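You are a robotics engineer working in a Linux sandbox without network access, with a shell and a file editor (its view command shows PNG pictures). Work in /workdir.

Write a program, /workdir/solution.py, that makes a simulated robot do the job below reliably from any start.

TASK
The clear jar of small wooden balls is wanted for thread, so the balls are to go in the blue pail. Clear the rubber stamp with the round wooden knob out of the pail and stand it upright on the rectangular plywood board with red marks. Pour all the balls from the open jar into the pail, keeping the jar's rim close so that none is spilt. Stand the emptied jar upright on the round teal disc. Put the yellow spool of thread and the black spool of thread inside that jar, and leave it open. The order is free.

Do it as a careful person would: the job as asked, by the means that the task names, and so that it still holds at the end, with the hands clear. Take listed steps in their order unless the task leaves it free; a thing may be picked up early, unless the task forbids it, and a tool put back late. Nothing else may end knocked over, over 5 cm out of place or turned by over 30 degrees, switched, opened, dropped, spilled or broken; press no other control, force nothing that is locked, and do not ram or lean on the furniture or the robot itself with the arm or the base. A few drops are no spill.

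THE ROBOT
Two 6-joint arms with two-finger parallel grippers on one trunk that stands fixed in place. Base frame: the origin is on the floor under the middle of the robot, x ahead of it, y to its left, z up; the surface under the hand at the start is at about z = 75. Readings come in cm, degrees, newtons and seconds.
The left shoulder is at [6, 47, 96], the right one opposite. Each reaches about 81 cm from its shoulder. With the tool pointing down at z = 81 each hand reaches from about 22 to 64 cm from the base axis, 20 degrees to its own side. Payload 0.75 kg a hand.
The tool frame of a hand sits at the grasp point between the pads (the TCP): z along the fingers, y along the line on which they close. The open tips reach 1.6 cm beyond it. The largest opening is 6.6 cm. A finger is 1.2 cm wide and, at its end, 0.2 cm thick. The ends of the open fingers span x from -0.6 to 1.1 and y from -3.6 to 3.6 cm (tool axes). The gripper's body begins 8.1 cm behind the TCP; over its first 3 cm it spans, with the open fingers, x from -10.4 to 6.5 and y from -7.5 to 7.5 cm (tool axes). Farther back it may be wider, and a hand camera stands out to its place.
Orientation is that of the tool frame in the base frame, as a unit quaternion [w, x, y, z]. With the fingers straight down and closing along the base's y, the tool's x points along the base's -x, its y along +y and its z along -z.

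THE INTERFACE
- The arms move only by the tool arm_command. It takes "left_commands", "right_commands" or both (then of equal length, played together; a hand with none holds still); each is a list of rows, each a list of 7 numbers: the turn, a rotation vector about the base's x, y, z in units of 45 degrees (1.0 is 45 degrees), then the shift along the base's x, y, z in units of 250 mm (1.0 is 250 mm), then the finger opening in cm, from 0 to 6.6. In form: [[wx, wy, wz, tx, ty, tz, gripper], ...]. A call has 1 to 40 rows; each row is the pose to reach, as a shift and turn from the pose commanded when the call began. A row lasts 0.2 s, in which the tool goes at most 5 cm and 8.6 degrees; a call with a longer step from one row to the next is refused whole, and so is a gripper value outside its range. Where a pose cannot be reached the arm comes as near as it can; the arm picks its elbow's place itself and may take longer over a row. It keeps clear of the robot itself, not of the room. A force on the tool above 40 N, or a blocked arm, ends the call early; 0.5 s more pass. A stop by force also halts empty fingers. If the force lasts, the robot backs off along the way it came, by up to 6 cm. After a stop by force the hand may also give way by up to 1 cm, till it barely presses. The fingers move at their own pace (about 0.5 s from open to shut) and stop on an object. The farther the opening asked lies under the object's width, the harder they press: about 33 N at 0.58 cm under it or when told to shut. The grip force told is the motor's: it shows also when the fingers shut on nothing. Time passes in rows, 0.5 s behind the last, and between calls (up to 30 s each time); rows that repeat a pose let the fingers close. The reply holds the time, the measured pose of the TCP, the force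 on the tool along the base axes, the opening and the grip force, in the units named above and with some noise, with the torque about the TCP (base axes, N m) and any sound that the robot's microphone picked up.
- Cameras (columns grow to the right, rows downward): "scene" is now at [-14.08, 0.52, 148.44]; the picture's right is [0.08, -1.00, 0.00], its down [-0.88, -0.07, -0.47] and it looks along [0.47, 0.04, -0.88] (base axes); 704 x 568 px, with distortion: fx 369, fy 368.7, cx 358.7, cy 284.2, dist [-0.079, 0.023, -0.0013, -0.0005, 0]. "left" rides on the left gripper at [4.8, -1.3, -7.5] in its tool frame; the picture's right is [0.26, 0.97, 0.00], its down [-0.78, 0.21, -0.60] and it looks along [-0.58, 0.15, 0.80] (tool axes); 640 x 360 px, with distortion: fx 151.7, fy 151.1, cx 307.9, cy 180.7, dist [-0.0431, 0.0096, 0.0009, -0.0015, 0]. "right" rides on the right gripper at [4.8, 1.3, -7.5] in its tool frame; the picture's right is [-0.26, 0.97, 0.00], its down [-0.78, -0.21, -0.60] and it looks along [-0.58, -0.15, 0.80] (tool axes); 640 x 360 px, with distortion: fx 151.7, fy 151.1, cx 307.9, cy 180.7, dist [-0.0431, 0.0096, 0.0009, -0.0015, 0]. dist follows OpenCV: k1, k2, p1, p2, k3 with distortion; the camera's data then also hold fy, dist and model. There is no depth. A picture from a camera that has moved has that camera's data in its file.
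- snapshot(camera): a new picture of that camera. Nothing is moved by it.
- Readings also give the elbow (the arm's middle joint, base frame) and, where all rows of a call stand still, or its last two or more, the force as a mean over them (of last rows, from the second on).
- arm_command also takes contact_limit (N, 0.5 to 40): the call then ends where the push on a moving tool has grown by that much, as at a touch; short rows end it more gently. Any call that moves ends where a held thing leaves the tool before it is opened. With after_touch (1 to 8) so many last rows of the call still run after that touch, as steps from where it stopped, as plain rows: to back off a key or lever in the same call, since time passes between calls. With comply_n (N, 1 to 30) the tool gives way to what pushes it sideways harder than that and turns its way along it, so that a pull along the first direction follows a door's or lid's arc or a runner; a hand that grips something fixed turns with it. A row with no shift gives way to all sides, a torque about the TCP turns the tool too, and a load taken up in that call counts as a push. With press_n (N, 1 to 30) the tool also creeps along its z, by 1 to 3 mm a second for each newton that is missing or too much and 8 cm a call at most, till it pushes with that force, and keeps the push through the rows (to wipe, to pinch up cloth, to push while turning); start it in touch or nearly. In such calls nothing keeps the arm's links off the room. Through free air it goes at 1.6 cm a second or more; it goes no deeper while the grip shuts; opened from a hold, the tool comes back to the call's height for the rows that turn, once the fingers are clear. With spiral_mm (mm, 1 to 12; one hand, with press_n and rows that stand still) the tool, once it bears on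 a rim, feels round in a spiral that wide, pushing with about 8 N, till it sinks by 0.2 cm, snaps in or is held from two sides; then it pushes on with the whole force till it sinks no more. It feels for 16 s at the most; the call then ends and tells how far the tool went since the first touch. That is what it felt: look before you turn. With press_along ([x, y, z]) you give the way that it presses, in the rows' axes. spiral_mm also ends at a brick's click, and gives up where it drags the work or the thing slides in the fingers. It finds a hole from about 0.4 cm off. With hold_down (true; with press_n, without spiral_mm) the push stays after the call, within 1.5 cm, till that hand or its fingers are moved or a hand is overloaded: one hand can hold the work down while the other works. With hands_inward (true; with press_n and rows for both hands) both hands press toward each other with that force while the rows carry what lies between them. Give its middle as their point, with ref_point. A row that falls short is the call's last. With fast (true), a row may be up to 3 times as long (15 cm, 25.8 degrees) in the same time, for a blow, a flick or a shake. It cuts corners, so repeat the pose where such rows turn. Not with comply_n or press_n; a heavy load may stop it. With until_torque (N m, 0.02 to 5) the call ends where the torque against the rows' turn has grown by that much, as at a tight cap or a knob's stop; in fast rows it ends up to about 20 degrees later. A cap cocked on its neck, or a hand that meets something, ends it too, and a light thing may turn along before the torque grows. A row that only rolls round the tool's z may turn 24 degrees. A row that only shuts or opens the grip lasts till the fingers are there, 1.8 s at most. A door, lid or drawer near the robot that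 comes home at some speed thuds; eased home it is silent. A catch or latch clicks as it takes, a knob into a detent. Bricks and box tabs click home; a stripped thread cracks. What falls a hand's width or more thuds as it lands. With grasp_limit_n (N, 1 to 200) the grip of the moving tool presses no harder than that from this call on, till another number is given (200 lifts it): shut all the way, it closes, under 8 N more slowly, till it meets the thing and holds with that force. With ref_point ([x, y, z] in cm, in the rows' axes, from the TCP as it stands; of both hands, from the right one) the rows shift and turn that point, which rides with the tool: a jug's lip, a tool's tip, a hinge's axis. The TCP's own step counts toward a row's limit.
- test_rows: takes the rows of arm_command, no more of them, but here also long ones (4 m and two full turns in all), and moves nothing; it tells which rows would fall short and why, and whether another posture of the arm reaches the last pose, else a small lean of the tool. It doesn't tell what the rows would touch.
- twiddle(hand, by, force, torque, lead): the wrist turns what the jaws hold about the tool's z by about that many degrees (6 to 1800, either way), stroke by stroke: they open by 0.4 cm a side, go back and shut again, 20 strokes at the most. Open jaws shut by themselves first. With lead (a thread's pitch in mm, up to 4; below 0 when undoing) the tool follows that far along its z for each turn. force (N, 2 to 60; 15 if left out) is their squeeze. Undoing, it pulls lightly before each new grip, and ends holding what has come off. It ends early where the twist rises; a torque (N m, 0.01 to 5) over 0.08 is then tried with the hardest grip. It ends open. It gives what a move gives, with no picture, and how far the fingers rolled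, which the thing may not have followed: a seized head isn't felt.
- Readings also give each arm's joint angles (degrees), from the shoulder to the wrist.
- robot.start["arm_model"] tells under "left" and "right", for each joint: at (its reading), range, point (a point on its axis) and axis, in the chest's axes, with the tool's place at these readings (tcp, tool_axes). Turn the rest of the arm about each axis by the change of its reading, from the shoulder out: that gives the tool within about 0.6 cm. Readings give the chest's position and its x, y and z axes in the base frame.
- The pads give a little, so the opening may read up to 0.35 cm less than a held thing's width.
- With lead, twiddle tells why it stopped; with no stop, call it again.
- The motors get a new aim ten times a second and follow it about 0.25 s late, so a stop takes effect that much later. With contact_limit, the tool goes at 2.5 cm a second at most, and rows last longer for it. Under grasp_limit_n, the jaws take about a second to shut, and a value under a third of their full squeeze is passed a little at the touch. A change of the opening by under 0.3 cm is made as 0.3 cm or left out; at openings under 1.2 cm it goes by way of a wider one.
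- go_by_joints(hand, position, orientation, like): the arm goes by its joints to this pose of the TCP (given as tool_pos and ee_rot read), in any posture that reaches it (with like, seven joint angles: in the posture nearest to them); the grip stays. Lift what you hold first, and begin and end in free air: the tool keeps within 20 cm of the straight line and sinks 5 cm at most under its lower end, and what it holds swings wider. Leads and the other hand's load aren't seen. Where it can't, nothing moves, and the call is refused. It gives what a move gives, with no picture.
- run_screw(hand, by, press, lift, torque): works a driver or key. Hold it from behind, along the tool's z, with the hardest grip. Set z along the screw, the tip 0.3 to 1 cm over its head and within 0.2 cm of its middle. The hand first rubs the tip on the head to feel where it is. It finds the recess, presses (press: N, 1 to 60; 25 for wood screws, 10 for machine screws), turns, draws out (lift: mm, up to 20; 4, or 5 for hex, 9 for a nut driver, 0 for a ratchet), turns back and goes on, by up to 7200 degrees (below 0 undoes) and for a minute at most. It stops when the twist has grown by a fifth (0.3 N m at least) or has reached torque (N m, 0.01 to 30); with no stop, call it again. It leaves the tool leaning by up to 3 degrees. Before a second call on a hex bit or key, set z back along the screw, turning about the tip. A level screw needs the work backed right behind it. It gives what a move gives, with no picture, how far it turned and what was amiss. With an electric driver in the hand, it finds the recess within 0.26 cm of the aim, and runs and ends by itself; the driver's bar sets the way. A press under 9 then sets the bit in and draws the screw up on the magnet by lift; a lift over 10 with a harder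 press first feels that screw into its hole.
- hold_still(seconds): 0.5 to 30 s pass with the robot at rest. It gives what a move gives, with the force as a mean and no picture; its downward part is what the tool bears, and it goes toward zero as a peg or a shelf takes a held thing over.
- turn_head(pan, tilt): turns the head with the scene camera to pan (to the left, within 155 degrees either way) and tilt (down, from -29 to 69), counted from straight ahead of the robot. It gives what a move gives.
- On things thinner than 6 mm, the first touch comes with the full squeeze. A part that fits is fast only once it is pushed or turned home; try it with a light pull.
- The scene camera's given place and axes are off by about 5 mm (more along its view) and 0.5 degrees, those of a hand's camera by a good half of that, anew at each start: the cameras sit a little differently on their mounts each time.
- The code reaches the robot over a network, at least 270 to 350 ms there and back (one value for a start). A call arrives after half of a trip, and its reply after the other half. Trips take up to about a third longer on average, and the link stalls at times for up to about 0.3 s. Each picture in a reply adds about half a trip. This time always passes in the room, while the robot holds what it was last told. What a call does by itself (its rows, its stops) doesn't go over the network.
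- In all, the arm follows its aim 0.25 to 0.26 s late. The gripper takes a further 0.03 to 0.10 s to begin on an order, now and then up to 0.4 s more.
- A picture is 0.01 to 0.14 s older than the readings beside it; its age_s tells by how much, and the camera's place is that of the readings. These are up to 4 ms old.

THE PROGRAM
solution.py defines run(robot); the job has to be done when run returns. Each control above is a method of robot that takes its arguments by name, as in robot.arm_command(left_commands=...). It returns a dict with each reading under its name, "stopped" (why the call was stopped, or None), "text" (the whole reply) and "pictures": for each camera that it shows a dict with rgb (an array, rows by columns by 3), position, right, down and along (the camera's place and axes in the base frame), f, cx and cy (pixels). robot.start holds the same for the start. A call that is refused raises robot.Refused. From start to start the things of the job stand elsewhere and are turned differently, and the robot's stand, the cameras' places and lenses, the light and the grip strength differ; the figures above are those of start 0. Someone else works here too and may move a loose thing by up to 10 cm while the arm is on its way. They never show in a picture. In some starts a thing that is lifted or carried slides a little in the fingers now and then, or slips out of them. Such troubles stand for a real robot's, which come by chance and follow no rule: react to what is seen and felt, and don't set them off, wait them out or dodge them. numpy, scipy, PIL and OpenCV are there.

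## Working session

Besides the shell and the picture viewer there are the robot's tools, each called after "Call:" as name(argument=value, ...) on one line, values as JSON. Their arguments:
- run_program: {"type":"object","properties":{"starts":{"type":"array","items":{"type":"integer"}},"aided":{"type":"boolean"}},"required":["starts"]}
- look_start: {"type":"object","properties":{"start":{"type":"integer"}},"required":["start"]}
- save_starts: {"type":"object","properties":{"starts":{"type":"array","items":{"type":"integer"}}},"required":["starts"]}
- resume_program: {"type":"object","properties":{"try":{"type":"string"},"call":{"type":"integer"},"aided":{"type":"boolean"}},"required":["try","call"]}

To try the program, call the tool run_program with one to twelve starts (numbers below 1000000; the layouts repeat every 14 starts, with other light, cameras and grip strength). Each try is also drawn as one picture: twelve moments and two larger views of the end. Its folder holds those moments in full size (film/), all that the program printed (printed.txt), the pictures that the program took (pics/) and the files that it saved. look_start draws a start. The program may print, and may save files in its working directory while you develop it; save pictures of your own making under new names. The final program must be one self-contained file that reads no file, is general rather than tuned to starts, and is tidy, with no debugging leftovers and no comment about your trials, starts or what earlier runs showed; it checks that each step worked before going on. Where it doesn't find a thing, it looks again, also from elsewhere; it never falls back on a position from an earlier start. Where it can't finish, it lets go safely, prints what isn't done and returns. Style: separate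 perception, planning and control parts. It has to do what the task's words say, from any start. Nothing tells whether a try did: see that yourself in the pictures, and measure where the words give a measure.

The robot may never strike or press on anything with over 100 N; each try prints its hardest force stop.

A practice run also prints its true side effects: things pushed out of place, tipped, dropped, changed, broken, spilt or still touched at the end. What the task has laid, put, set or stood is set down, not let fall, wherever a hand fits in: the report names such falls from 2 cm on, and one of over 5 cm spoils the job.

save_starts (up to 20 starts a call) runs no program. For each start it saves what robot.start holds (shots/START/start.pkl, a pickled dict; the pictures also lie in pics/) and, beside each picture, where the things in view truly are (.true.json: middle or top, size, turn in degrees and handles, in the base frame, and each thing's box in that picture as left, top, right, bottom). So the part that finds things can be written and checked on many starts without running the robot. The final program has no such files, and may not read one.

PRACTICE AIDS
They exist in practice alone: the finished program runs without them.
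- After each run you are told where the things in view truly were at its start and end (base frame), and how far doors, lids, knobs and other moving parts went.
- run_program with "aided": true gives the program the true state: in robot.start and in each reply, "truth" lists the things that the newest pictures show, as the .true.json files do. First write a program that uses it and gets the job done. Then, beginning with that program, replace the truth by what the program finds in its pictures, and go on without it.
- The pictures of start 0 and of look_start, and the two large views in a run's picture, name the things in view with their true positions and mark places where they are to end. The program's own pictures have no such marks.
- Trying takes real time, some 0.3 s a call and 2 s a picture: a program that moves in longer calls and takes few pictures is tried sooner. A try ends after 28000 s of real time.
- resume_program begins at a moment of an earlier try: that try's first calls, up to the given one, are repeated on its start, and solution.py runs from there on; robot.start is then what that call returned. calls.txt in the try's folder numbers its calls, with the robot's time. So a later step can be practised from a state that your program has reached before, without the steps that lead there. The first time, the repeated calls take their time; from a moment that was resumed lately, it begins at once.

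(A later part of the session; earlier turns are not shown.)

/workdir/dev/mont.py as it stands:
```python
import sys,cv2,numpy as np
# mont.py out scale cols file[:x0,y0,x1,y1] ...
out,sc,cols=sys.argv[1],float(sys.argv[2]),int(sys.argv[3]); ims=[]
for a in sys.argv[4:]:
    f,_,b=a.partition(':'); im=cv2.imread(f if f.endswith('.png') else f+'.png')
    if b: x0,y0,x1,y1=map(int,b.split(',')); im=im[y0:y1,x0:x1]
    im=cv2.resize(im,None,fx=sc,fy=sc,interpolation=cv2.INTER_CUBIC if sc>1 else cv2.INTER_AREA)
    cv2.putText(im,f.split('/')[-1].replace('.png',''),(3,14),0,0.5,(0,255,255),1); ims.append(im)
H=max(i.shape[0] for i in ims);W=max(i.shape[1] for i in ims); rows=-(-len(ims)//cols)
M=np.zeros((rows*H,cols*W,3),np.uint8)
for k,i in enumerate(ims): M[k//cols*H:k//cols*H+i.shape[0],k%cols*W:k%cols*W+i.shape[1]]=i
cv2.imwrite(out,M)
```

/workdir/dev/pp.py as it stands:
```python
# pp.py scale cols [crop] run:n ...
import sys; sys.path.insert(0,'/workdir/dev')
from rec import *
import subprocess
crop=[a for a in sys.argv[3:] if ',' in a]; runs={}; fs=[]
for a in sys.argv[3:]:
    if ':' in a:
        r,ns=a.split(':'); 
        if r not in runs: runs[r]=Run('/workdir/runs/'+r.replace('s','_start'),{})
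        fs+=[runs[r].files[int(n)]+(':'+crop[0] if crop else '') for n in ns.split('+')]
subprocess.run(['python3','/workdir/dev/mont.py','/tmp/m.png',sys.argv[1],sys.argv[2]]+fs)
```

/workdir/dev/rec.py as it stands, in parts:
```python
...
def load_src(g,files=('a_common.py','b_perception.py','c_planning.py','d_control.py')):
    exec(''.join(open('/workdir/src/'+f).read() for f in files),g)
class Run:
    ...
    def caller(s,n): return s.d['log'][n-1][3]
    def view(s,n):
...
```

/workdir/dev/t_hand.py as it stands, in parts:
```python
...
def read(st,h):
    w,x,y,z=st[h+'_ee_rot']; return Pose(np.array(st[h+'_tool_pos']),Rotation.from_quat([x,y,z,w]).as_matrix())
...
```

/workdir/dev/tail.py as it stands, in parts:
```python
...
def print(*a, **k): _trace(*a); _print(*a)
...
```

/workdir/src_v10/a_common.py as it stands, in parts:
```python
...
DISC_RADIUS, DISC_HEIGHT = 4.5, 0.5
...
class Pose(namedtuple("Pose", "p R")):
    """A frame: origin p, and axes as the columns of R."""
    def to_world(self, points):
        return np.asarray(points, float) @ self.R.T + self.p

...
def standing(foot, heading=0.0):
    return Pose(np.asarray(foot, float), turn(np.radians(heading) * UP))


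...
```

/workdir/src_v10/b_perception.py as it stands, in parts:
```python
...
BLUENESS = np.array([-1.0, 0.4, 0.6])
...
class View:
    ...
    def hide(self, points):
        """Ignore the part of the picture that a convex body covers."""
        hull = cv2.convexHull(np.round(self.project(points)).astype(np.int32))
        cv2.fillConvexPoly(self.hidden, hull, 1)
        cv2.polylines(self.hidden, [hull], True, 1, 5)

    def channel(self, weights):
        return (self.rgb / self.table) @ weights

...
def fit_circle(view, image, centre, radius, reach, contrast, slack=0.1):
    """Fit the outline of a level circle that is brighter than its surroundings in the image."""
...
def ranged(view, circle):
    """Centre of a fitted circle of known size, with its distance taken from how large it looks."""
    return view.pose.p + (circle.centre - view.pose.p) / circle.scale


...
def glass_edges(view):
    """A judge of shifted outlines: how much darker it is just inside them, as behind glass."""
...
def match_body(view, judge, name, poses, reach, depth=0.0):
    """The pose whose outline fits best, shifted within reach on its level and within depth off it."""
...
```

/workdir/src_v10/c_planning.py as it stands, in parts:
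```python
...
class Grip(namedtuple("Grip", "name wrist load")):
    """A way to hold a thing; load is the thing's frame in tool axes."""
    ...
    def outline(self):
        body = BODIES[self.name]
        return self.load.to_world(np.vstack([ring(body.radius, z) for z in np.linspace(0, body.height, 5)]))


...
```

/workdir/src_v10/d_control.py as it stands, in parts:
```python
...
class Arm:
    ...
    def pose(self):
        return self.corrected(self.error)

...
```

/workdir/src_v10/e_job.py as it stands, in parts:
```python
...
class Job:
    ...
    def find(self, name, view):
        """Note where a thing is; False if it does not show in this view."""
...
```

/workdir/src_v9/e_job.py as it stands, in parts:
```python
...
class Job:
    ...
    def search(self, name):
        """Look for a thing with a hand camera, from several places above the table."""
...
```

View /tmp/m.png

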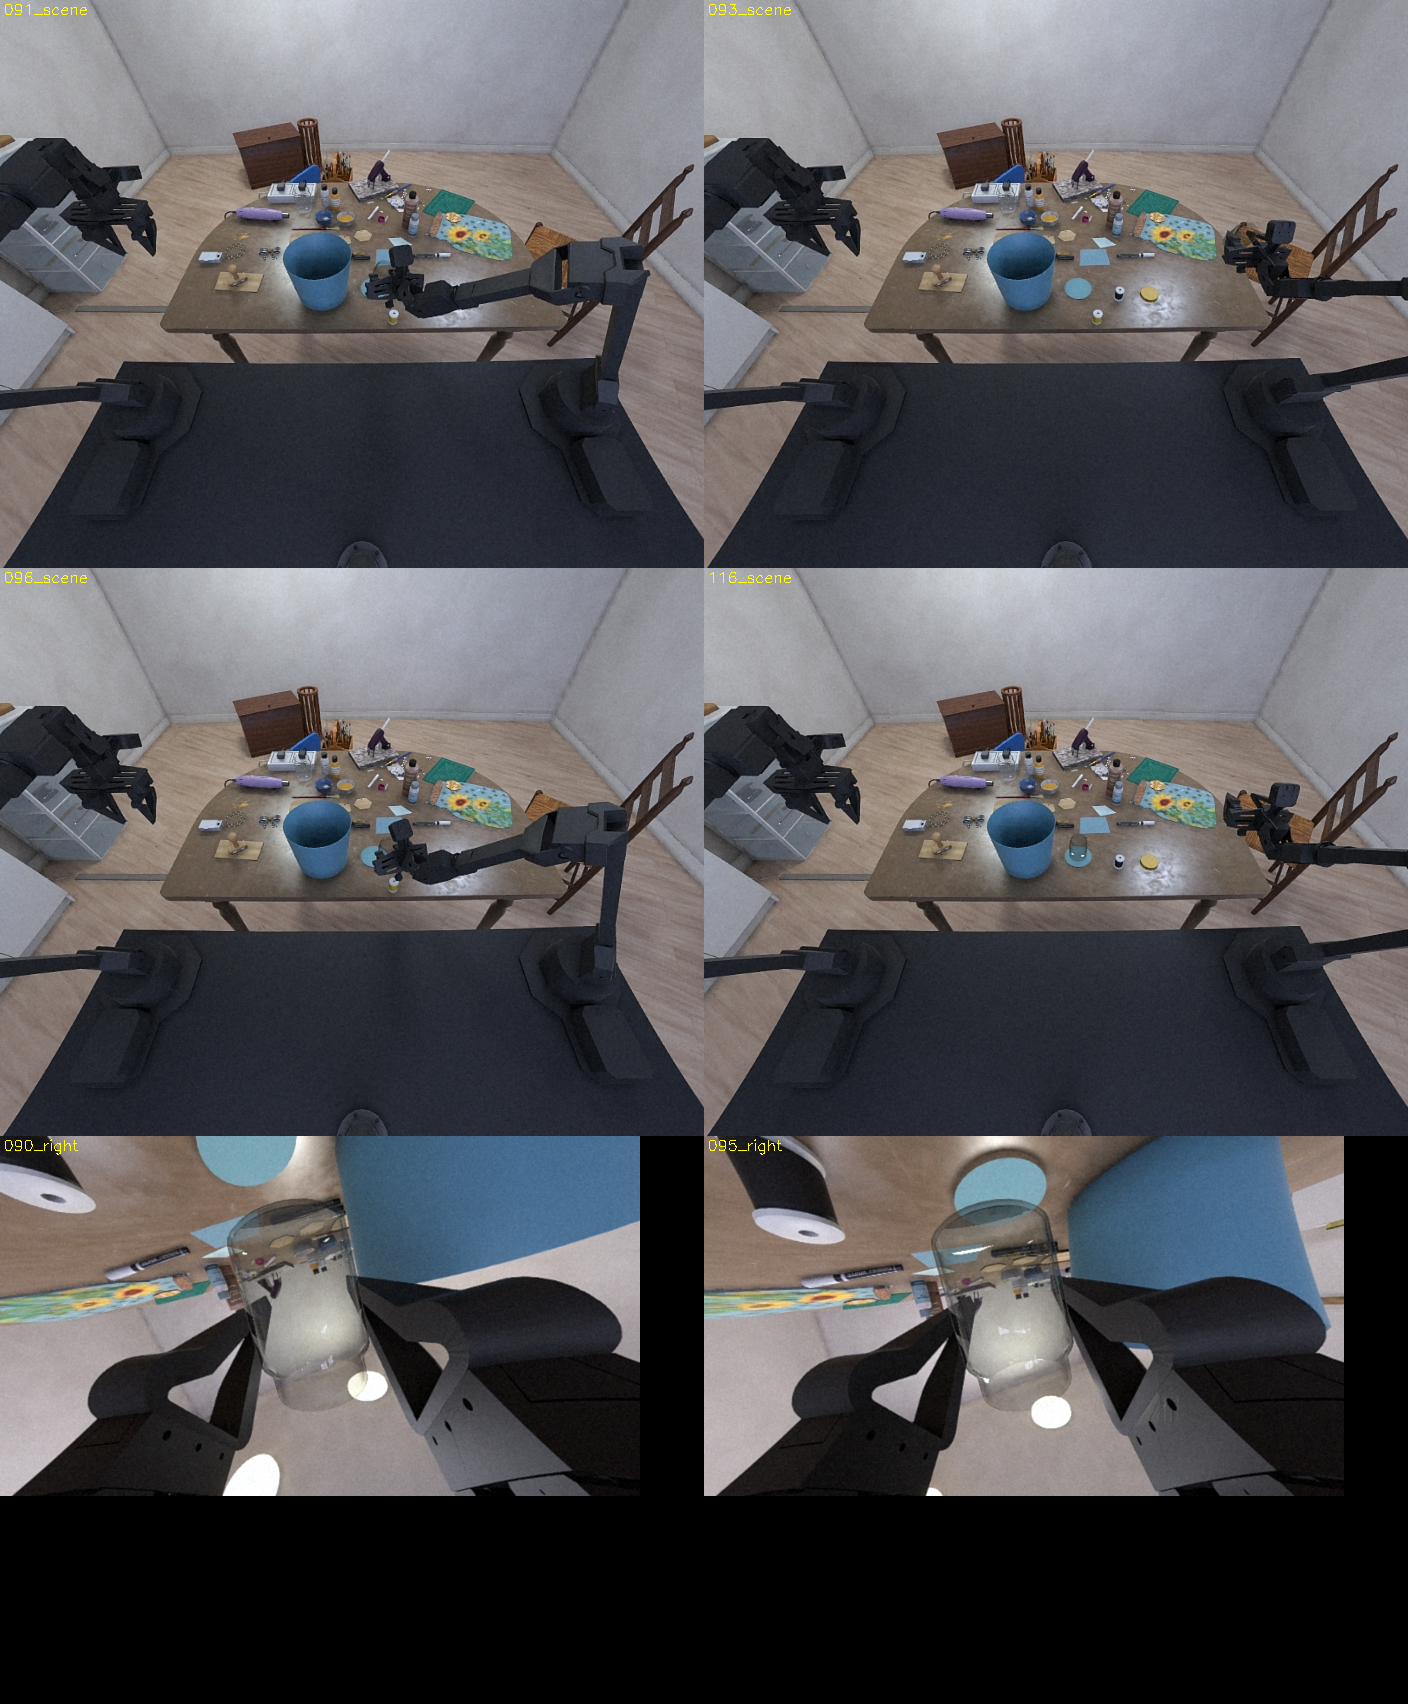

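```bash
cd /workdir && cat runs/015_start33/trace.txt | cut -c1-200 | sed -n '/^#84 /,/^#150 /p'
```

```text
#84 t162 stow/seek_spool/look_down r 20 rows d[ 12.35  39.58 -22.62] g6.6 -> [41.44 -8.03 89.2 ] F[1. 3. 5.] w6.58
#85 seek_spool/look_down/look snapshot right
   . located [-2.16 -3.01  3.56] [ 1.03 -0.24  0.42] matches 58 
   . sight yellow 0.84 [0.84, 0.45] (array([40.97, -7.39, 75.8 ]), 0, (0, 0))
#86 t166 stow/take/travel r 9 rows d[-1.54  0.84  1.39] g4.8 -> [39.66 -7.47 89.61] F[-11.  -7.  -2.] w4.77
#87 t167 stow/take/settle r 1 rows d[ 0.28  0.2  -1.17] g4.8 -> [40.17 -7.22 89.24] F[ 0. -1.  5.] w4.77
#88 t168 stow/take/settle r 1 rows d[-0.23 -0.05 -0.8 ] g4.8 -> [40.09 -7.21 88.48] F[3. 1. 6.] w4.77
#89 stow/take/look snapshot right
   . located [-3.59 -2.94  3.18] [ 0.75 -0.37 -0.25] matches 14 
   . sight yellow 0.73  (array([41.15, -7.59, 75.63]), 0, (0, 0))
#90 t171 stow/take/settle r 3 rows d[ 0.21 -0.1  -5.17] g4.8 -> [40.04 -7.24 83.44] F[2. 1. 6.] w4.77
#91 stow/take/look snapshot right
   . sight yellow 0.76  (array([41.26, -7.77, 75.02]), 0, (0, 0))
#92 t172 stow/take/settle r 2 rows d[ 0.3  -0.27 -2.36] g4.8 -> [40.36 -7.41 80.95] F[2. 2. 5.] w4.77
#93 t174 take/grasp/set_opening r 2 rows d[0. 0. 0.] g0.0 -> [40.51 -7.48 80.91] F[-6. -3.  4.] w2.66
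#94 t176 stow/take/withdraw r 6 rows d[0.   0.   8.98] g0.0 -> [40.14 -7.96 87.38] F[-0.  1. -9.] w2.66
#95 t179 stow/put_in_jar/look_down r 13 rows d[12.16 -3.66  7.3 ] g0.0 -> [ 52.35 -11.18  96.56] F[-18. -14.  -5.] w2.66
#96 put_in_jar/look_down/look snapshot right
   . located [-2.93 -3.38  2.36] [ 1.42 -0.34  0.35] matches 68 
   . jar [ 52.18 -11.18  75.5 ] 0.16533381363441205 [ 52.25 -11.07  75.5 ]
#97 t182 stow/put_in_jar/settle r 4 rows d[-1.7   0.32 -6.34] g0.0 -> [ 50.89 -11.23  88.28] F[16. 12. -4.] w2.66
#98 t183 stow/put_in_jar/settle r 2 rows d[-0.18  0.34  1.89] g0.0 -> [ 50.7  -10.75  90.09] F[17. 12. -3.] w2.66
#99 stow/put_in_jar/look snapshot right
   . located [-2.62 -2.84  3.38] [ 1.24 -0.12  0.36] matches 44 
   . jar [ 52.36 -11.11  75.5 ] 0.18261371468597987 [ 52.18 -11.18  75.5 ]
#100 t186 stow/put_in_jar/settle r 1 rows d[ 0.32 -0.27 -1.32] g0.0 -> [ 51.   -10.84  90.09] F[9. 6. 1.] w2.66
#101 t187 stow/put_in_jar/settle r 1 rows d[ 0.06 -0.2  -1.34] g0.0 -> [ 50.99 -10.9   89.88] F[-2. -1.  3.] w2.66
#102 t188 stow/put_in_jar/settle r 1 rows d[ 0.07 -0.14 -1.13] g0.0 -> [ 50.94 -11.14  88.49] F[-11.  -7.   1.] w2.66
#103 t189 stow/put_in_jar/settle r 1 rows d[0.12 0.1  0.26] g0.0 -> [ 50.94 -11.17  88.47] F[-14. -10.   0.] w2.66
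#104 t190 stow/put_in_jar/settle r 1 rows d[0.12 0.13 0.28] g0.0 -> [ 51.02 -11.09  88.57] F[-9. -7.  0.] w2.66
#105 t191 stow/put_in_jar/sink r 2 rows d[ 0.04  0.05 -2.27] g0.0 -> [ 51.38 -10.81  87.06] F[2. 2. 5.] w2.66
#106 t192 stow/put_in_jar/sink r 1 rows d[-0.32 -0.23 -0.35] g0.0 -> [ 51.18 -10.98  86.67] F[-0.  0.  4.] w2.66
#107 t193 stow/put_in_jar/sink r 1 rows d[-0.12 -0.06 -0.35] g0.0 -> [ 51.02 -11.17  86.29] F[-2. -2.  4.] w2.66
#108 t194 stow/put_in_jar/sink r 1 rows d[ 0.04  0.13 -0.35] g0.0 -> [ 50.96 -11.24  85.84] F[-3. -3.  4.] w2.66
#109 t195 stow/put_in_jar/sink r 1 rows d[ 0.1   0.2  -0.35] g0.0 -> [ 50.9  -11.14  85.27] F[-10.  -7.   3.] w2.66
#110 t196 stow/put_in_jar/sink r 1 rows d[ 0.16  0.1  -0.35] g0.0 -> [ 51.1  -10.97  84.91] F[-9. -9.  4.] w2.66
#111 t197 stow/put_in_jar/sink r 1 rows d[-0.04 -0.07 -0.11] g0.0 -> [ 51.19 -10.92  84.94] F[-2. -2.  4.] w2.66
#112 t198 stow/put_in_jar/sink r 1 rows d[-0.13 -0.12 -0.14] g0.0 -> [ 51.18 -10.96  84.76] F[4. 4. 4.] w2.66
   . rests False [ 52.42 -11.08  85.12]
#113 t204 put_in_jar/release/set_opening r 2 rows d[0. 0. 0.] g3.3 -> [ 51.12 -11.01  84.68] F[-3. -3.  3.] w2.85
#114 t205 stow/put_in_jar/withdraw r 3 rows d[0. 0. 5.] g3.3 -> [ 50.79 -11.37  87.09] F[-0. -0. -8.] w2.86
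#115 t210 look_around/park/travel r 21 rows d[-22.03 -35.51  24.55] g3.3 -> [ 29.62 -46.2  114.48] F[11.  2.  7.] w2.86
#116 work/look_around/head_view snapshot scene
#117 t215 need/sweep/look_down r 11 rows d[  0.35   7.13 -11.44] g3.3 -> [ 29.53 -39.26 103.14] F[9. 2. 6.] w2.86
#118 sweep/look_down/look snapshot right
   . located [-2.62 -2.84  3.38] [ 1.24 -0.12  0.36] matches 10 FAILED
#119 t218 need/sweep/look_down r 7 rows d[ 2.99 14.7   0.04] g3.3 -> [ 32.38 -24.79 102.98] F[-8. -7. -5.] w2.88
#120 sweep/look_down/look snapshot right
   . located [-3.08 -3.16  2.38] [ 1.06 -0.5   0.71] matches 47 
#121 t222 need/sweep/look_down r 7 rows d[ 2.43 16.99 -0.23] g3.3 -> [ 34.88  -7.84 102.62] F[ -8. -11.  -4.] w2.86
#122 sweep/look_down/look snapshot right
   . located [-1.95 -3.63  2.57] [ 0.83 -0.38  0.86] matches 77 
#123 t227 need/park/travel r 16 rows d[ -5.77 -38.75   8.59] g3.3 -> [ 29.56 -46.23 111.32] F[7. 2. 1.] w2.88
Setback: the jar is not to be seen.
#124 work/look_around/head_view snapshot scene
#125 t232 need/sweep/look_down r 10 rows d[ 0.83  7.42 -8.77] g3.3 -> [ 29.99 -38.87 102.87] F[10.  2.  5.] w2.88
#126 sweep/look_down/look snapshot right
   . located [-1.95 -3.63  2.57] [ 0.83 -0.38  0.86] matches 11 FAILED
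#127 t235 need/sweep/look_down r 7 rows d[ 2.95 14.55 -0.16] g3.3 -> [ 32.81 -24.59 102.44] F[-8. -7. -4.] w2.9
#128 sweep/look_down/look snapshot right
   . located [-2.96 -3.13  2.55] [ 0.9  -0.61  0.81] matches 48 
#129 t238 need/sweep/look_down r 7 rows d[ 2.17 16.9   0.19] g3.3 -> [ 35.12  -7.63 102.4 ] F[ -9. -12.  -5.] w2.9
#130 sweep/look_down/look snapshot right
   . located [-1.82 -3.73  2.66] [ 0.79 -0.48  0.81] matches 70 
#131 t244 need/park/travel r 16 rows d[ -6.01 -38.86   8.85] g3.3 -> [ 29.43 -46.13 111.53] F[ 6.  1. -1.] w2.9
Setback: the jar is not to be seen.
#132 work/look_around/head_view snapshot scene
#133 t248 need/sweep/look_down r 10 rows d[ 0.99  7.42 -8.94] g3.3 -> [ 30.1  -38.87 102.83] F[10.  2.  5.] w2.91
#134 sweep/look_down/look snapshot right
   . located [-4.41 -2.24  1.51] [ 0.84 -0.73  0.83] matches 15 
#135 t252 need/sweep/look_down r 7 rows d[ 2.85 14.91 -0.07] g3.3 -> [ 32.8  -24.28 102.41] F[-8. -8. -5.] w2.91
#136 sweep/look_down/look snapshot right
   . located [-2.86 -3.08  2.63] [ 0.9  -0.72  0.83] matches 50 
#137 t255 need/sweep/look_down r 7 rows d[ 2.17 16.71  0.24] g3.3 -> [ 35.12  -7.56 102.54] F[ -8. -11.  -6.] w2.91
#138 sweep/look_down/look snapshot right
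   . located [-1.82 -3.78  2.52] [ 0.75 -0.4   0.84] matches 67 
#139 t260 need/park/travel r 16 rows d[ -5.94 -39.     8.7 ] g3.3 -> [ 29.65 -46.13 111.41] F[10.  1.  5.] w2.91
Setback: the jar is not to be seen.
#140 work/look_around/head_view snapshot scene
#141 t265 need/sweep/look_down r 10 rows d[ 0.81  7.34 -8.84] g3.3 -> [ 30.1  -38.96 102.91] F[7. 3. 5.] w2.93
#142 sweep/look_down/look snapshot right
   . located [-1.82 -3.78  2.52] [ 0.75 -0.4   0.84] matches 10 FAILED
#143 t268 need/sweep/look_down r 7 rows d[ 2.92 14.68 -0.17] g3.3 -> [ 32.69 -24.58 102.39] F[-9. -8. -4.] w2.93
#144 sweep/look_down/look snapshot right
   . located [-2.89 -3.31  2.54] [ 0.86 -0.62  0.73] matches 38 
#145 t272 need/sweep/look_down r 7 rows d[ 2.32 16.94  0.37] g3.3 -> [ 35.19  -7.58 102.61] F[-10. -11.  -4.] w2.98
#146 sweep/look_down/look snapshot right
   . located [-1.88 -3.95  2.59] [ 0.83 -0.47  0.53] matches 62 
#147 t277 need/park/travel r 16 rows d[ -6.06 -38.95   8.89] g3.3 -> [ 29.5  -46.05 111.58] F[8. 2. 2.] w2.94
Setback: the jar is not to be seen.
#148 work/look_around/head_view snapshot scene
#149 t282 need/sweep/look_down r 10 rows d[ 0.89  7.33 -8.7 ] g3.3 -> [ 30.13 -38.96 103.16] F[10.  3.  5.] w2.94
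#150 sweep/look_down/look snapshot right
```

```bash
cd /workdir && python3 dev/pp.py 1.0 2 015s33:91+96+99+118 && echo ok; grep -h -A2 "rests" runs/015_start*/trace.txt | grep -E "rests|release" | cut -c1-150 | paste - - | awk '{print $3,$4,$5,$6,$7, $NF}'
```

```text
ok
False [ 46.21 -10.72 85.18] w3.24
True [ 46.17 -10.97 85.53] w3.22
False [ 49.3 -12.09 85.2 w3.26
True [ 49.46 -12.14 85.5 w3.24
False [46.07 -5.67 85.2 ] w3.26
False [45.85 -5.78 85.21] #149 w3.26
False [48.69 -4.82 85.1 ] w3.24
False [ 46.94 -18.8 85.22] w3.24
True [ 46.94 -18.33 85.5 w3.24
False [ 42.99 -22.28 85.35] w3.25
True [ 42.9 -22.3 85.42] w3.25
False [ 41.39 -14.98 85.27] w3.24
False [ 41.49 -14.97 85.34] w3.24
False [46.89 -8.56 85.29] #111 w3.26
True [47.1 -8.29 85.41] #145 w3.23
False [ 33.72 -10.67 85.26] w3.25
True [ 33.56 -10.4 85.45] w2.84
False [ 46.93 -16.14 85.24] w3.25
False [ 46.83 -16.07 85.29] w3.25
False [43.89 -6.53 85.27] #112 w3.25
False [44.13 -6.73 85.37] #140 w3.25
False [ 52.42 -11.08 85.12] w2.85
```

View /tmp/m.png

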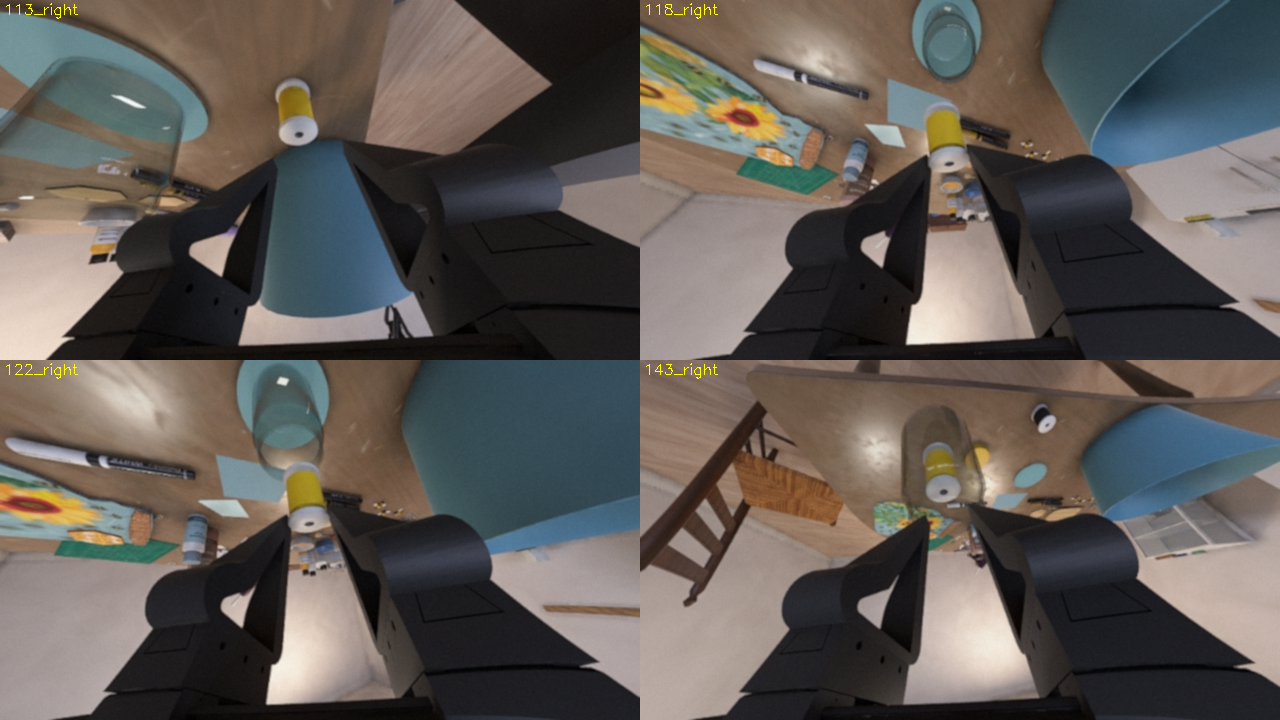

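```bash
cd /workdir && cat runs/015_start30/trace.txt | cut -c1-200 | sed -n '/^#116 /,/^#156 /p'; python3 dev/pp.py 1.0 2 015s30:122+126+129+131 || true
```

```text
#116 stow/take/look snapshot right
   . located [ 1.92 -2.17 -0.6 ] [ 0.07 -0.03  0.01] matches 77 
   . sight black 0.94  (array([ 49.89, -24.63,  75.09]), 0, (0, 0))
#117 t214 stow/take/settle r 4 rows d[-0.07 -0.26 -5.73] g4.8 -> [ 50.02 -24.38  82.51] F[3. 2. 6.] w4.79
#118 stow/take/look snapshot right
   . sight black 0.9  (array([ 49.85, -24.6 ,  75.01]), 0, (0, 0))
#119 t215 stow/take/settle r 2 rows d[ 0.02 -0.02 -2.26] g4.8 -> [ 49.99 -24.39  80.17] F[-1. -0.  5.] w4.79
#120 t217 take/grasp/set_opening r 2 rows d[0. 0. 0.] g0.0 -> [ 50.01 -24.35  80.08] F[5. 3. 8.] w2.65
#121 t219 stow/take/withdraw r 6 rows d[0.   0.   9.01] g0.0 -> [ 49.8  -24.52  86.76] F[-2. -1. -8.] w2.65
#122 t222 stow/put_in_jar/look_down r 10 rows d[-15.71  12.86   7.28] g0.0 -> [ 34.41 -11.42  95.01] F[12. 14.  1.] w2.65
#123 put_in_jar/look_down/look snapshot right
   . located [ 2.67 -1.39 -0.97] [-0.42  0.32  0.16] matches 47 
   . jar [ 33.37 -10.92  75.5 ] 0.15014146989391697 [ 33.37 -10.85  75.5 ]
#124 t225 stow/put_in_jar/settle r 8 rows d[-0.36  0.3  -4.7 ] g0.0 -> [ 34.05 -11.38  91.46] F[-10. -13.  -2.] w2.65
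#125 t226 stow/put_in_jar/settle r 1 rows d[-0.04  0.36 -1.13] g0.0 -> [ 34.05 -11.12  90.23] F[-10. -14.  -2.] w2.65
#126 stow/put_in_jar/look snapshot right
   . located [ 2.68 -0.96 -0.83] [-0.51  0.37  0.22] matches 41 
   . jar [ 33.19 -10.92  75.5 ] 0.1685574769973755 [ 33.37 -10.92  75.5 ]
#127 t228 stow/put_in_jar/settle r 1 rows d[-0.12 -0.04 -1.33] g0.0 -> [ 34.04 -10.81  89.33] F[3. 2. 5.] w2.65
#128 t229 stow/put_in_jar/settle r 1 rows d[-0.13 -0.25 -0.45] g0.0 -> [ 33.85 -11.05  88.66] F[3. 4. 5.] w2.65
#129 t230 stow/put_in_jar/sink r 2 rows d[ 0.06 -0.01 -2.13] g0.0 -> [ 33.84 -11.06  86.67] F[3. 4. 5.] w2.65
#130 t232 stow/put_in_jar/sink r 1 rows d[ 0.07 -0.   -0.35] g0.0 -> [ 33.98 -11.08  86.36] F[2. 3. 6.] w2.65
#131 t233 stow/put_in_jar/sink r 1 rows d[-0.07  0.02 -0.35] g0.0 -> [ 33.98 -11.04  86.02] F[2. 3. 5.] w2.65
#132 t234 stow/put_in_jar/sink r 1 rows d[-0.07 -0.02 -0.35] g0.0 -> [ 33.92 -11.13  85.66] F[2. 4. 5.] w2.65
#133 t235 stow/put_in_jar/sink r 1 rows d[-0.01  0.07 -0.35] g0.0 -> [ 33.83 -11.21  85.28] F[-6. -9.  4.] w2.65
#134 t236 stow/put_in_jar/sink r 1 rows d[ 0.08  0.15 -0.25] g0.0 -> [ 33.85 -11.18  85.26] F[-10. -12.   7.] w2.65
#135 t237 stow/put_in_jar/sink r 1 rows d[ 0.06  0.12 -0.23] g0.0 -> [ 33.9  -11.03  85.25] F[ -8. -13.   9.] w2.65
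#136 t238 stow/put_in_jar/sink r 1 rows d[ 0.01 -0.03 -0.22] g0.0 -> [ 34.03 -10.86  85.24] F[-2. -4. 13.] w2.65
#137 t239 stow/put_in_jar/sink r 1 rows d[-0.12 -0.2  -0.21] g0.0 -> [ 34.08 -10.76  85.24] F[-1. -2. 12.] w2.65
#138 t240 stow/put_in_jar/sink r 1 rows d[-0.17 -0.3  -0.21] g0.0 -> [ 34.07 -10.77  85.23] F[ 4.  6. 14.] w2.65
   . rests True [ 33.56 -10.4   85.45]
#139 t242 put_in_jar/release/set_opening r 2 rows d[0. 0. 0.] g3.2 -> [ 33.88 -11.18  84.38] F[-1. -2.  6.] w2.84
#140 t243 stow/put_in_jar/withdraw r 3 rows d[0. 0. 5.] g3.2 -> [ 33.35 -11.78  87.02] F[ -0.  -1. -10.] w2.84
#141 t248 look_around/park/travel r 20 rows d[ -2.84 -35.59  24.76] g3.2 -> [ 31.29 -46.66 113.68] F[10.  2.  7.] w2.82
#142 work/look_around/head_view snapshot scene
#143 t252 need/sweep/look_down r 10 rows d[  0.12   7.07 -10.39] g3.2 -> [ 31.22 -39.93 103.25] F[7. 3. 5.] w2.86
#144 sweep/look_down/look snapshot right
   . located [ 1.52 -2.86 -0.72] [-0.22 -0.27  0.79] matches 23 
#145 t256 need/sweep/look_down r 7 rows d[ 2.49 15.38 -0.41] g3.2 -> [ 33.31 -24.8  102.62] F[-8. -7. -4.] w2.86
#146 sweep/look_down/look snapshot right
   . located [ 2.5  -1.56 -0.76] [-0.2  -0.08  0.77] matches 65 
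#147 t259 need/sweep/look_down r 7 rows d[ 2.62 16.29  0.1 ] g3.2 -> [ 35.93  -8.5  102.6 ] F[-10. -13.  -6.] w2.86
#148 sweep/look_down/look snapshot right
   . located [ 2.77 -0.77 -0.63] [-0.45  0.24  0.7 ] matches 41 
#149 t264 need/park/travel r 16 rows d[ -5.41 -38.87   8.57] g3.2 -> [ 30.99 -46.86 111.44] F[10.  2.  5.] w2.86
Setback: the jar is not to be seen.
#150 work/look_around/head_view snapshot scene
#151 t268 need/sweep/look_down r 10 rows d[ 0.36  7.41 -8.62] g3.2 -> [ 31.01 -39.43 103.07] F[8. 1. 5.] w2.86
#152 sweep/look_down/look snapshot right
   . located [ 1.61 -2.74 -0.71] [-0.19 -0.16  0.8 ] matches 24 
#153 t272 need/sweep/look_down r 7 rows d[ 2.72 14.73 -0.28] g3.2 -> [ 33.38 -25.13 102.33] F[-8. -8. -5.] w2.86
#154 sweep/look_down/look snapshot right
   . located [ 2.35 -1.58 -0.8 ] [-0.2  -0.06  0.73] matches 72 
#155 t275 need/sweep/look_down r 7 rows d[ 2.49 16.57  0.36] g3.2 -> [ 36.01  -8.57 102.75] F[-10. -12.  -7.] w2.86
#156 sweep/look_down/look snapshot rightTraceback (most recent call last):
  File "/workdir/dev/pp.py", line 10, in <module>
    fs+=[runs[r].files[int(n)]+(':'+crop[0] if crop else '') for n in ns.split('+')]
         ~~~~~~~~~~~~~^^^^^^^^
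KeyError: 122
```

```bash
cd /workdir && grep -v -E "located|snapshot" runs/015_start30/trace.txt | cut -c1-160 | tail -22; python3 dev/pp.py 1.0 2 015s30:126+144+148+142 || true
```

```text
   . disc [ 34.85 -11.4   75.5 ] [ 33.69 -11.05  75.5 ]
#343 t637 work/empty_jar/stand_jar r 3 rows d[ 2.98  7.23 -1.37] g0.0 -> [ 34.62 -10.51  85.48] F[-7. -8.  4.] w5.3
#344 t638 set_down/sink/settle r 2 rows d[ 0.13  0.33 -1.85] g0.0 -> [ 34.94 -10.31  83.59] F[-7. -8.  7.] w5.3
#345 t640 stand_jar/set_down/sink r 2 rows d[-0.19  0.13 -1.76] g0.0 -> [ 34.77 -10.07  81.77] F[-8. -7.  7.] w5.3
#346 t641 stand_jar/set_down/sink r 1 rows d[-0.02 -0.11 -0.35] g0.0 -> [ 34.72 -10.07  81.57] F[-5. -5.  7.] w5.3
#347 t642 stand_jar/set_down/sink r 1 rows d[ 0.03 -0.11 -0.35] g0.0 -> [ 34.69 -10.07  81.19] F[-5. -4.  7.] w5.3
#348 t643 stand_jar/set_down/sink r 1 rows d[ 0.06 -0.11 -0.35] g0.0 -> [ 34.71 -10.09  80.83] F[-4. -3.  7.] w5.3
#349 t644 stand_jar/set_down/sink r 1 rows d[ 0.04 -0.09 -0.35] g0.0 -> [ 34.74 -10.2   80.5 ] F[-4. -3.  6.] w5.3
#350 t645 stand_jar/set_down/sink r 1 rows d[ 0.01  0.02 -0.35] g0.0 -> [ 34.82 -10.27  80.28] F[-5. -7.  6.] w5.3
#351 t646 stand_jar/set_down/sink r 1 rows d[-0.07  0.09 -0.35] g0.0 -> [ 34.83 -10.17  79.85] F[-8. -6.  7.] w5.3
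#352 t647 stand_jar/set_down/sink r 1 rows d[-0.08 -0.01 -0.35] g0.0 -> [ 34.81 -10.14  79.6 ] F[-3. -2.  8.] w5.3
#353 t648 stand_jar/set_down/sink r 1 rows d[-0.06 -0.04 -0.35] g0.0 -> [ 35.04 -10.09  79.49] F[ 3. -0.  7.] w5.3
#354 t649 stand_jar/set_down/sink r 1 rows d[-0.29 -0.09 -0.35] g0.0 -> [ 34.88 -10.06  79.48] F[-2. -2.  6.] w5.3
#355 t650 stand_jar/set_down/sink r 1 rows d[-0.13 -0.12 -0.35] g0.0 -> [ 34.89 -10.05  79.48] F[-2. -5. 10.] w5.3
#356 t651 empty_jar/stand_jar/set_down r 1 rows d[0.  0.  0.4] g0.0 -> [ 34.87 -10.04  79.46] F[2. 1. 2.] w5.3
#357 t653 set_down/release/set_opening r 2 rows d[0. 0. 0.] g6.6 -> [ 34.66 -10.17  79.22] F[2. 1. 2.] w6.6
#358 t654 stand_jar/set_down/withdraw r 4 rows d[-1.49 -4.98  2.99] g6.6 -> [ 32.77 -15.24  80.96] F[  7.   8. -12.] w6.6
#359 t659 look_around/park/travel r 20 rows d[ 11.51 -31.4   20.3 ] g6.6 -> [ 44.23 -46.43 101.87] F[-12.   0.   4.] w6.6
   . thread [np.float64(2.135683425505917), np.float64(4.70945575880792)]
   . things {'pail': [36.1, 8.9], 'board': [45.6, 33.6], 'disc': [33.5, -10.8], 'stamp': [45.4, 33.3], 'jar': [33.4, -11.1]} unseen {'stamp'} ['balls', 'black',
The job is done.
calls 360 real 1547 s cpu 89 s
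```

View /tmp/m.png

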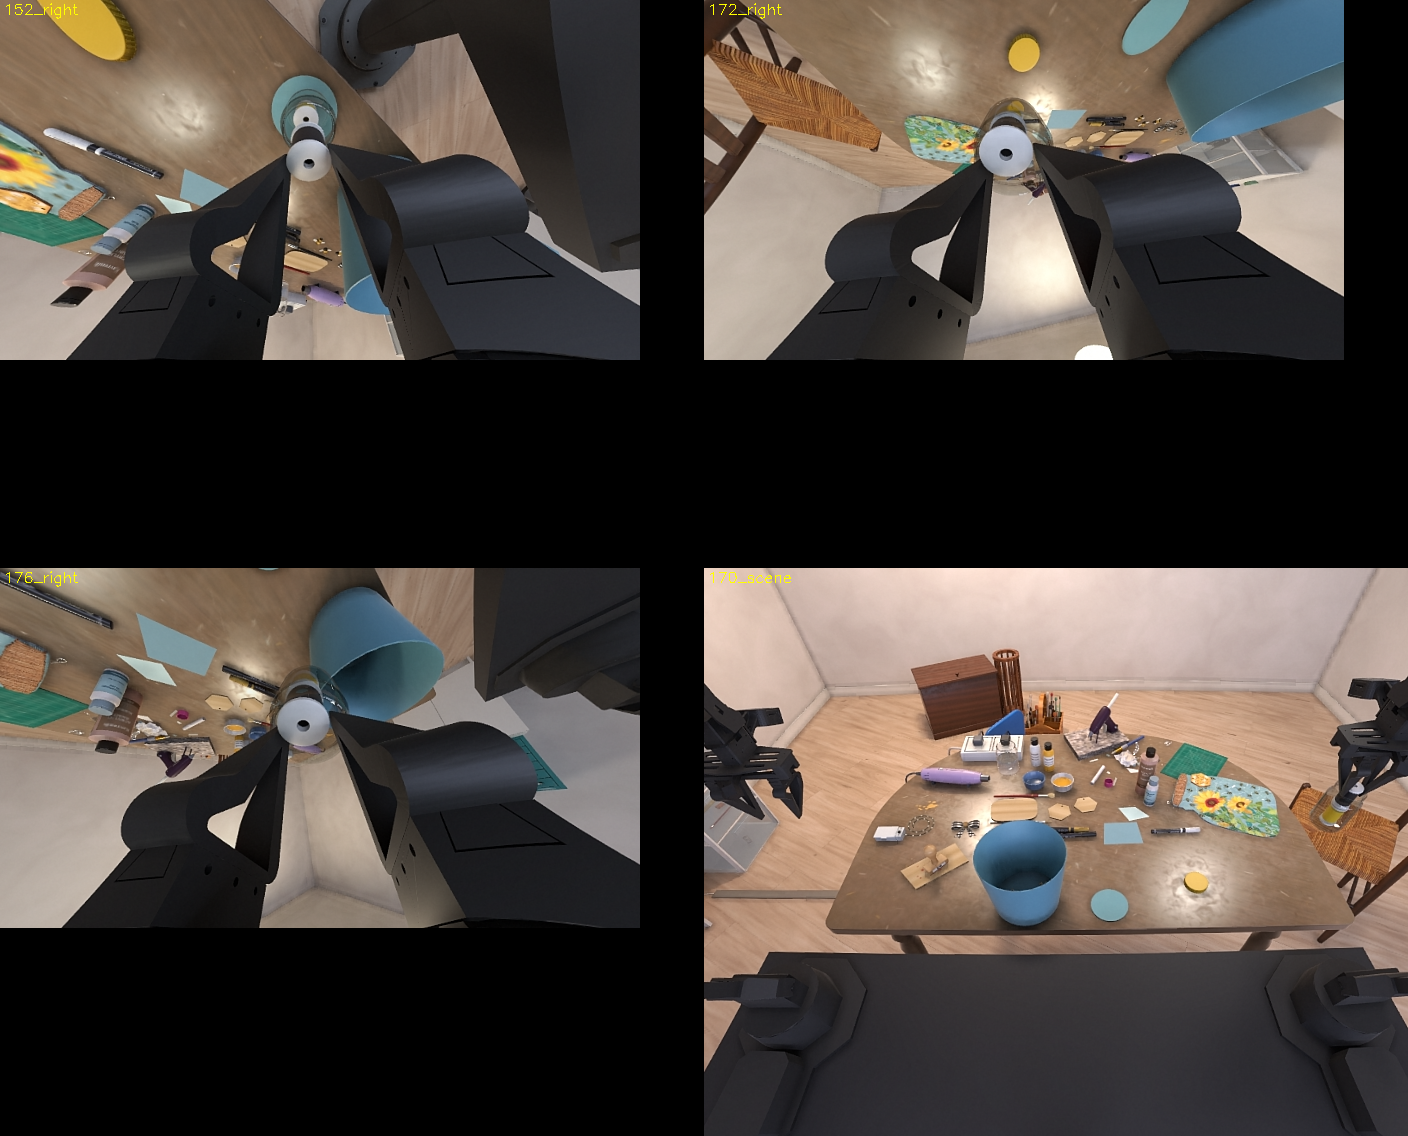

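```bash
cd /workdir && cat dev/rec.py dev/fake.py && ls runs | tr '\n' ' '
```

```text
import pickle,glob,os,re,sys,json
import numpy as np
def load_src(g,files=('a_common.py','b_perception.py','c_planning.py','d_control.py')):
    exec(''.join(open('/workdir/src/'+f).read() for f in files),g)
class Run:
    def __init__(s,path,g):
        s.g=g; s.path=path; s.d=pickle.load(open(path+'/log.pkl','rb'))
        files=sorted(f for f in glob.glob(path+'/pics/*.png') if not os.path.basename(f).startswith('000'))
        snaps=[i+1 for i,l in enumerate(s.d['log']) if l[0]=='snapshot']
        s.files=dict(zip(snaps,files)); s.views={v['n']:v for v in s.d['views']}
    def caller(s,n): return s.d['log'][n-1][3]
    def view(s,n):
        import cv2
        g=s.g; name,kw,rep,c=s.d['log'][n-1]; pic=dict(rep['pictures'][kw['camera']]); pic['rgb']=cv2.imread(s.files[n])[...,::-1].copy()
        v=g['View'](pic); v.file=s.files[n]
        if n in s.views:
            r=s.views[n]; v.pose=g['Pose'](*r['pose']); v.tool=g['Pose'](*r['tool']); v.table=r['table']; v.width=r['width']; v.held=r['held']; v.error=r['error']
            v.hidden=np.unpackbits(r['hidden']).reshape(v.hidden.shape)
        else: v.table=g['table_colour'](v)
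        return v
    def find(s,pat): return [n for n in s.files if re.search(pat,s.caller(n))]
def plain_view(g,png):
    import cv2
    pic=json.load(open(png[:-4]+'.json')); pic['rgb']=cv2.imread(png)[...,::-1].copy()
    v=g['View'](pic); v.table=g['table_colour'](v); return v
import sys; sys.path.insert(0,'/workdir/dev')
from rec import *
class Fake:
    def __init__(s,g,hand,error=None):
        s.g=g; s.hand=hand; s.error=np.zeros(6) if error is None else error
        s.mount=g['Pose'](np.array([4.8,1.3 if hand=='right' else -1.3,-7.5]),np.eye(3))
    def as_read(s,pose): return s.g['Pose'](pose.p-s.error[3:],s.g['turn'](s.error[:3]).T@pose.R)
    def parking(s,wrist): return s.g['Arm'].parking(s,wrist)
002_start0 003_start0 004_start9 007_start2 008_start1 008_start3 008_start4 008_start5 009_start0 009_start3 009_start5 009_start6 009_start7 009_start8 010_start10 010_start11 010_start12 010_start13 010_start14 010_start15 010_start16 010_start17 010_start18 010_start19 010_start20 010_start21 011_start0 011_start11 011_start12 011_start14 011_start18 011_start19 011_start4 011_start8 012_start0 012_start11 012_start18 012_start8 013_start0 014_start0 014_start2 014_start3 014_start5 014_start6 014_start9 015_start22 015_start23 015_start24 015_start25 015_start26 015_start27 015_start28 015_start29 015_start30 015_start31 015_start32 015_start33 
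```

```bash
cd /workdir && cat > dev/t_jarz.py <<'EOF'
import sys; sys.path.insert(0,'/workdir/dev')
from fake import *
load_src(globals())
from multiprocessing import Pool
def one(path):
    out=[]
    try: r=Run(path,globals())
    except Exception: return out
    tr=open(path+'/trace.txt').read().split('\n')
    for n in r.find('put_in_jar'):
        if n not in r.views: continue
        v=r.view(n)
        i=[k for k,l in enumerate(tr) if l.startswith(f'#{n} ')][0]
        m=[re.search(r'jar \[\s*([-\d.]+)\s+([-\d.]+)\s+([-\d.]+)',l) for l in tr[i:i+3]]; m=[x for x in m if x]
        if not m or not v.held: continue
        jar=np.array([float(x) for x in m[0].groups()])
        g=Grip(v.held[0],v.held[1],Pose(*v.held[2])); v.hide(v.tool.to_world(g.outline()))
        mm=match_body(v,glass_edges(v),'jar',[standing(jar)],0.6,2.0)
        teal=v.channel(BLUENESS)
        c=fit_circle(v,teal,jar,DISC_RADIUS,1.2,0.15)
        rest=[l for l in tr[i:i+30] if 'rests' in l or 'release' in l][:2]
        out.append(f"{path[-11:]} #{n} ez {v.error[5]:5.2f} z {v.tool.p[2]:.1f} jar dz {mm.pose.p[2]-jar[2]:5.2f} sc {mm.score:.3f} | disc dz {ranged(v,c)[2]-75.5:5.2f} sup {c.support:.2f} | "+(re.sub(r'\s+',' ',rest[0][5:])+' '+rest[1][-6:] if len(rest)>1 and 'look_down' not in r.caller(n) else ''))
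    return out
with Pool(8) as p:
    for o in p.map(one,sorted(glob.glob('/workdir/runs/01[45]_start*'))): print('\n'.join(o))
EOF
nproc; python3 dev/t_jarz.py
```

```text
2






015_start22 #105 ez -0.10 z 95.4 jar dz -0.40 sc 0.160 | disc dz -0.27 sup 0.83 | 
015_start22 #107 ez -0.26 z 90.2 jar dz  0.00 sc 0.195 | disc dz -0.14 sup 0.71 | rests False [ 46.21 -10.72 85.18]  w3.24
015_start22 #141 ez  0.27 z 96.2 jar dz  0.40 sc 0.157 | disc dz  0.10 sup 0.72 | 
015_start22 #144 ez  0.31 z 90.5 jar dz  0.00 sc 0.175 | disc dz  0.01 sup 0.67 | rests True [ 46.17 -10.97 85.53]  w3.22
015_start23 #116 ez  0.00 z 94.8 jar dz -0.40 sc 0.182 | disc dz -0.12 sup 0.83 | 
015_start23 #118 ez  0.02 z 90.5 jar dz  0.00 sc 0.190 | disc dz -0.03 sup 0.79 | rests False [ 49.3 -12.09 85.2 ]  w3.26
015_start23 #142 ez  0.16 z 95.6 jar dz  0.00 sc 0.175 | disc dz  0.04 sup 0.79 | 
015_start23 #144 ez  0.21 z 90.5 jar dz  0.20 sc 0.176 | disc dz  0.16 sup 0.75 | rests True [ 49.46 -12.14 85.5 ]  w3.24
015_start24 #104 ez  0.14 z 94.8 jar dz -0.20 sc 0.171 | disc dz -0.01 sup 0.96 | 
015_start24 #107 ez  0.15 z 90.4 jar dz  0.20 sc 0.189 | disc dz  0.04 sup 0.69 | rests False [46.07 -5.67 85.2 ]  w3.26
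015_start24 #131 ez  0.06 z 95.0 jar dz -0.20 sc 0.151 | disc dz -0.10 sup 0.85 | 
015_start24 #133 ez  0.09 z 90.3 jar dz  0.00 sc 0.172 | disc dz  0.04 sup 0.71 | rests False [45.85 -5.78 85.21]  w3.26
015_start25 #147 ez -0.04 z 95.7 jar dz -0.20 sc 0.188 | disc dz  0.19 sup 0.72 | 
015_start25 #149 ez -0.12 z 90.3 jar dz -0.20 sc 0.192 | disc dz  0.02 sup 0.83 | rests False [48.69 -4.82 85.1 ]  w3.24
015_start26 #106 ez  0.06 z 95.8 jar dz  0.20 sc 0.169 | disc dz -0.09 sup 0.88 | 
015_start26 #109 ez  0.28 z 90.9 jar dz  0.20 sc 0.193 | disc dz  0.16 sup 0.76 | rests False [ 46.94 -18.8 85.22]  w3.24
015_start26 #136 ez  0.20 z 94.8 jar dz  0.00 sc 0.171 | disc dz  0.20 sup 0.92 | 
015_start26 #138 ez  0.41 z 90.7 jar dz -0.20 sc 0.171 | disc dz  0.40 sup 0.71 | rests True [ 46.94 -18.33 85.5 ]  w3.24
015_start27 #97 ez  0.33 z 95.6 jar dz  0.20 sc 0.165 | disc dz  0.34 sup 0.78 | 
015_start27 #99 ez  0.15 z 90.3 jar dz  0.00 sc 0.182 | disc dz  0.11 sup 0.72 | rests False [ 42.99 -22.28 85.35]  w3.25
015_start27 #123 ez  0.24 z 95.1 jar dz  0.40 sc 0.152 | disc dz  0.24 sup 0.83 | 
015_start27 #125 ez  0.23 z 90.5 jar dz  0.00 sc 0.171 | disc dz  0.21 sup 0.72 | rests True [ 42.9 -22.3 85.42]  w3.25
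015_start28 #99 ez  0.05 z 95.0 jar dz  0.00 sc 0.163 | disc dz  0.07 sup 0.96 | 
015_start28 #101 ez  0.15 z 90.7 jar dz  0.20 sc 0.189 | disc dz  0.19 sup 0.69 | rests False [ 41.39 -14.98 85.27]  w3.24
015_start28 #126 ez  0.07 z 94.7 jar dz  0.00 sc 0.147 | disc dz  0.08 sup 0.89 | 
015_start28 #128 ez  0.12 z 90.6 jar dz -0.20 sc 0.191 | disc dz  0.24 sup 0.69 | rests False [ 41.49 -14.97 85.34]  w3.24
015_start29 #101 ez  0.38 z 96.2 jar dz -0.20 sc 0.155 | disc dz  0.05 sup 0.79 | 
015_start29 #103 ez  0.46 z 90.8 jar dz  0.00 sc 0.170 | disc dz  0.14 sup 0.82 | rests False [46.89 -8.56 85.29]  w3.26
015_start29 #128 ez  0.34 z 95.8 jar dz -0.20 sc 0.144 | disc dz  0.02 sup 0.79 | 
015_start29 #130 ez  0.35 z 90.6 jar dz  0.00 sc 0.164 | disc dz  0.13 sup 0.78 | rests True [47.1 -8.29 85.41]  w3.23
015_start30 #96 ez  0.04 z 94.4 jar dz -0.40 sc 0.165 | disc dz -0.41 sup 0.83 | 
015_start30 #99 ez  0.09 z 90.3 jar dz  0.40 sc 0.189 | disc dz  0.07 sup 0.68 | rests False [ 33.72 -10.67 85.26]  w3.25
015_start30 #123 ez  0.16 z 95.2 jar dz  0.00 sc 0.150 | disc dz -0.29 sup 0.83 | 
015_start30 #126 ez  0.22 z 90.4 jar dz  0.60 sc 0.179 | disc dz  0.18 sup 0.72 | rests True [ 33.56 -10.4 85.45]  w2.84
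015_start31 #101 ez  0.05 z 95.0 jar dz -0.60 sc 0.189 | disc dz -0.30 sup 0.75 | 
015_start31 #103 ez -0.12 z 90.4 jar dz -0.40 sc 0.200 | disc dz -0.16 sup 0.72 | rests False [ 46.93 -16.14 85.24]  w3.25
015_start31 #128 ez -0.03 z 94.7 jar dz -0.40 sc 0.176 | disc dz -0.31 sup 0.71 | 
015_start31 #130 ez -0.09 z 90.4 jar dz  0.00 sc 0.200 | disc dz -0.15 sup 0.72 | rests False [ 46.83 -16.07 85.29]  w3.25
015_start32 #101 ez -0.02 z 95.2 jar dz  0.00 sc 0.170 | disc dz -0.11 sup 0.81 | 
015_start32 #103 ez -0.00 z 90.5 jar dz  0.20 sc 0.182 | disc dz -0.02 sup 0.72 | rests False [43.89 -6.53 85.27]  w3.25
015_start32 #129 ez -0.04 z 95.0 jar dz  0.00 sc 0.159 | disc dz -0.11 sup 0.74 | 
015_start32 #131 ez -0.12 z 90.6 jar dz  0.20 sc 0.160 | disc dz -0.13 sup 0.78 | rests False [44.13 -6.73 85.37]  w3.25
015_start33 #96 ez  0.35 z 96.9 jar dz  0.40 sc 0.171 | disc dz  0.39 sup 0.71 | 
015_start33 #99 ez  0.36 z 90.4 jar dz  0.40 sc 0.189 | disc dz  0.38 sup 0.69 | rests False [ 52.42 -11.08 85.12]  w2.85
```

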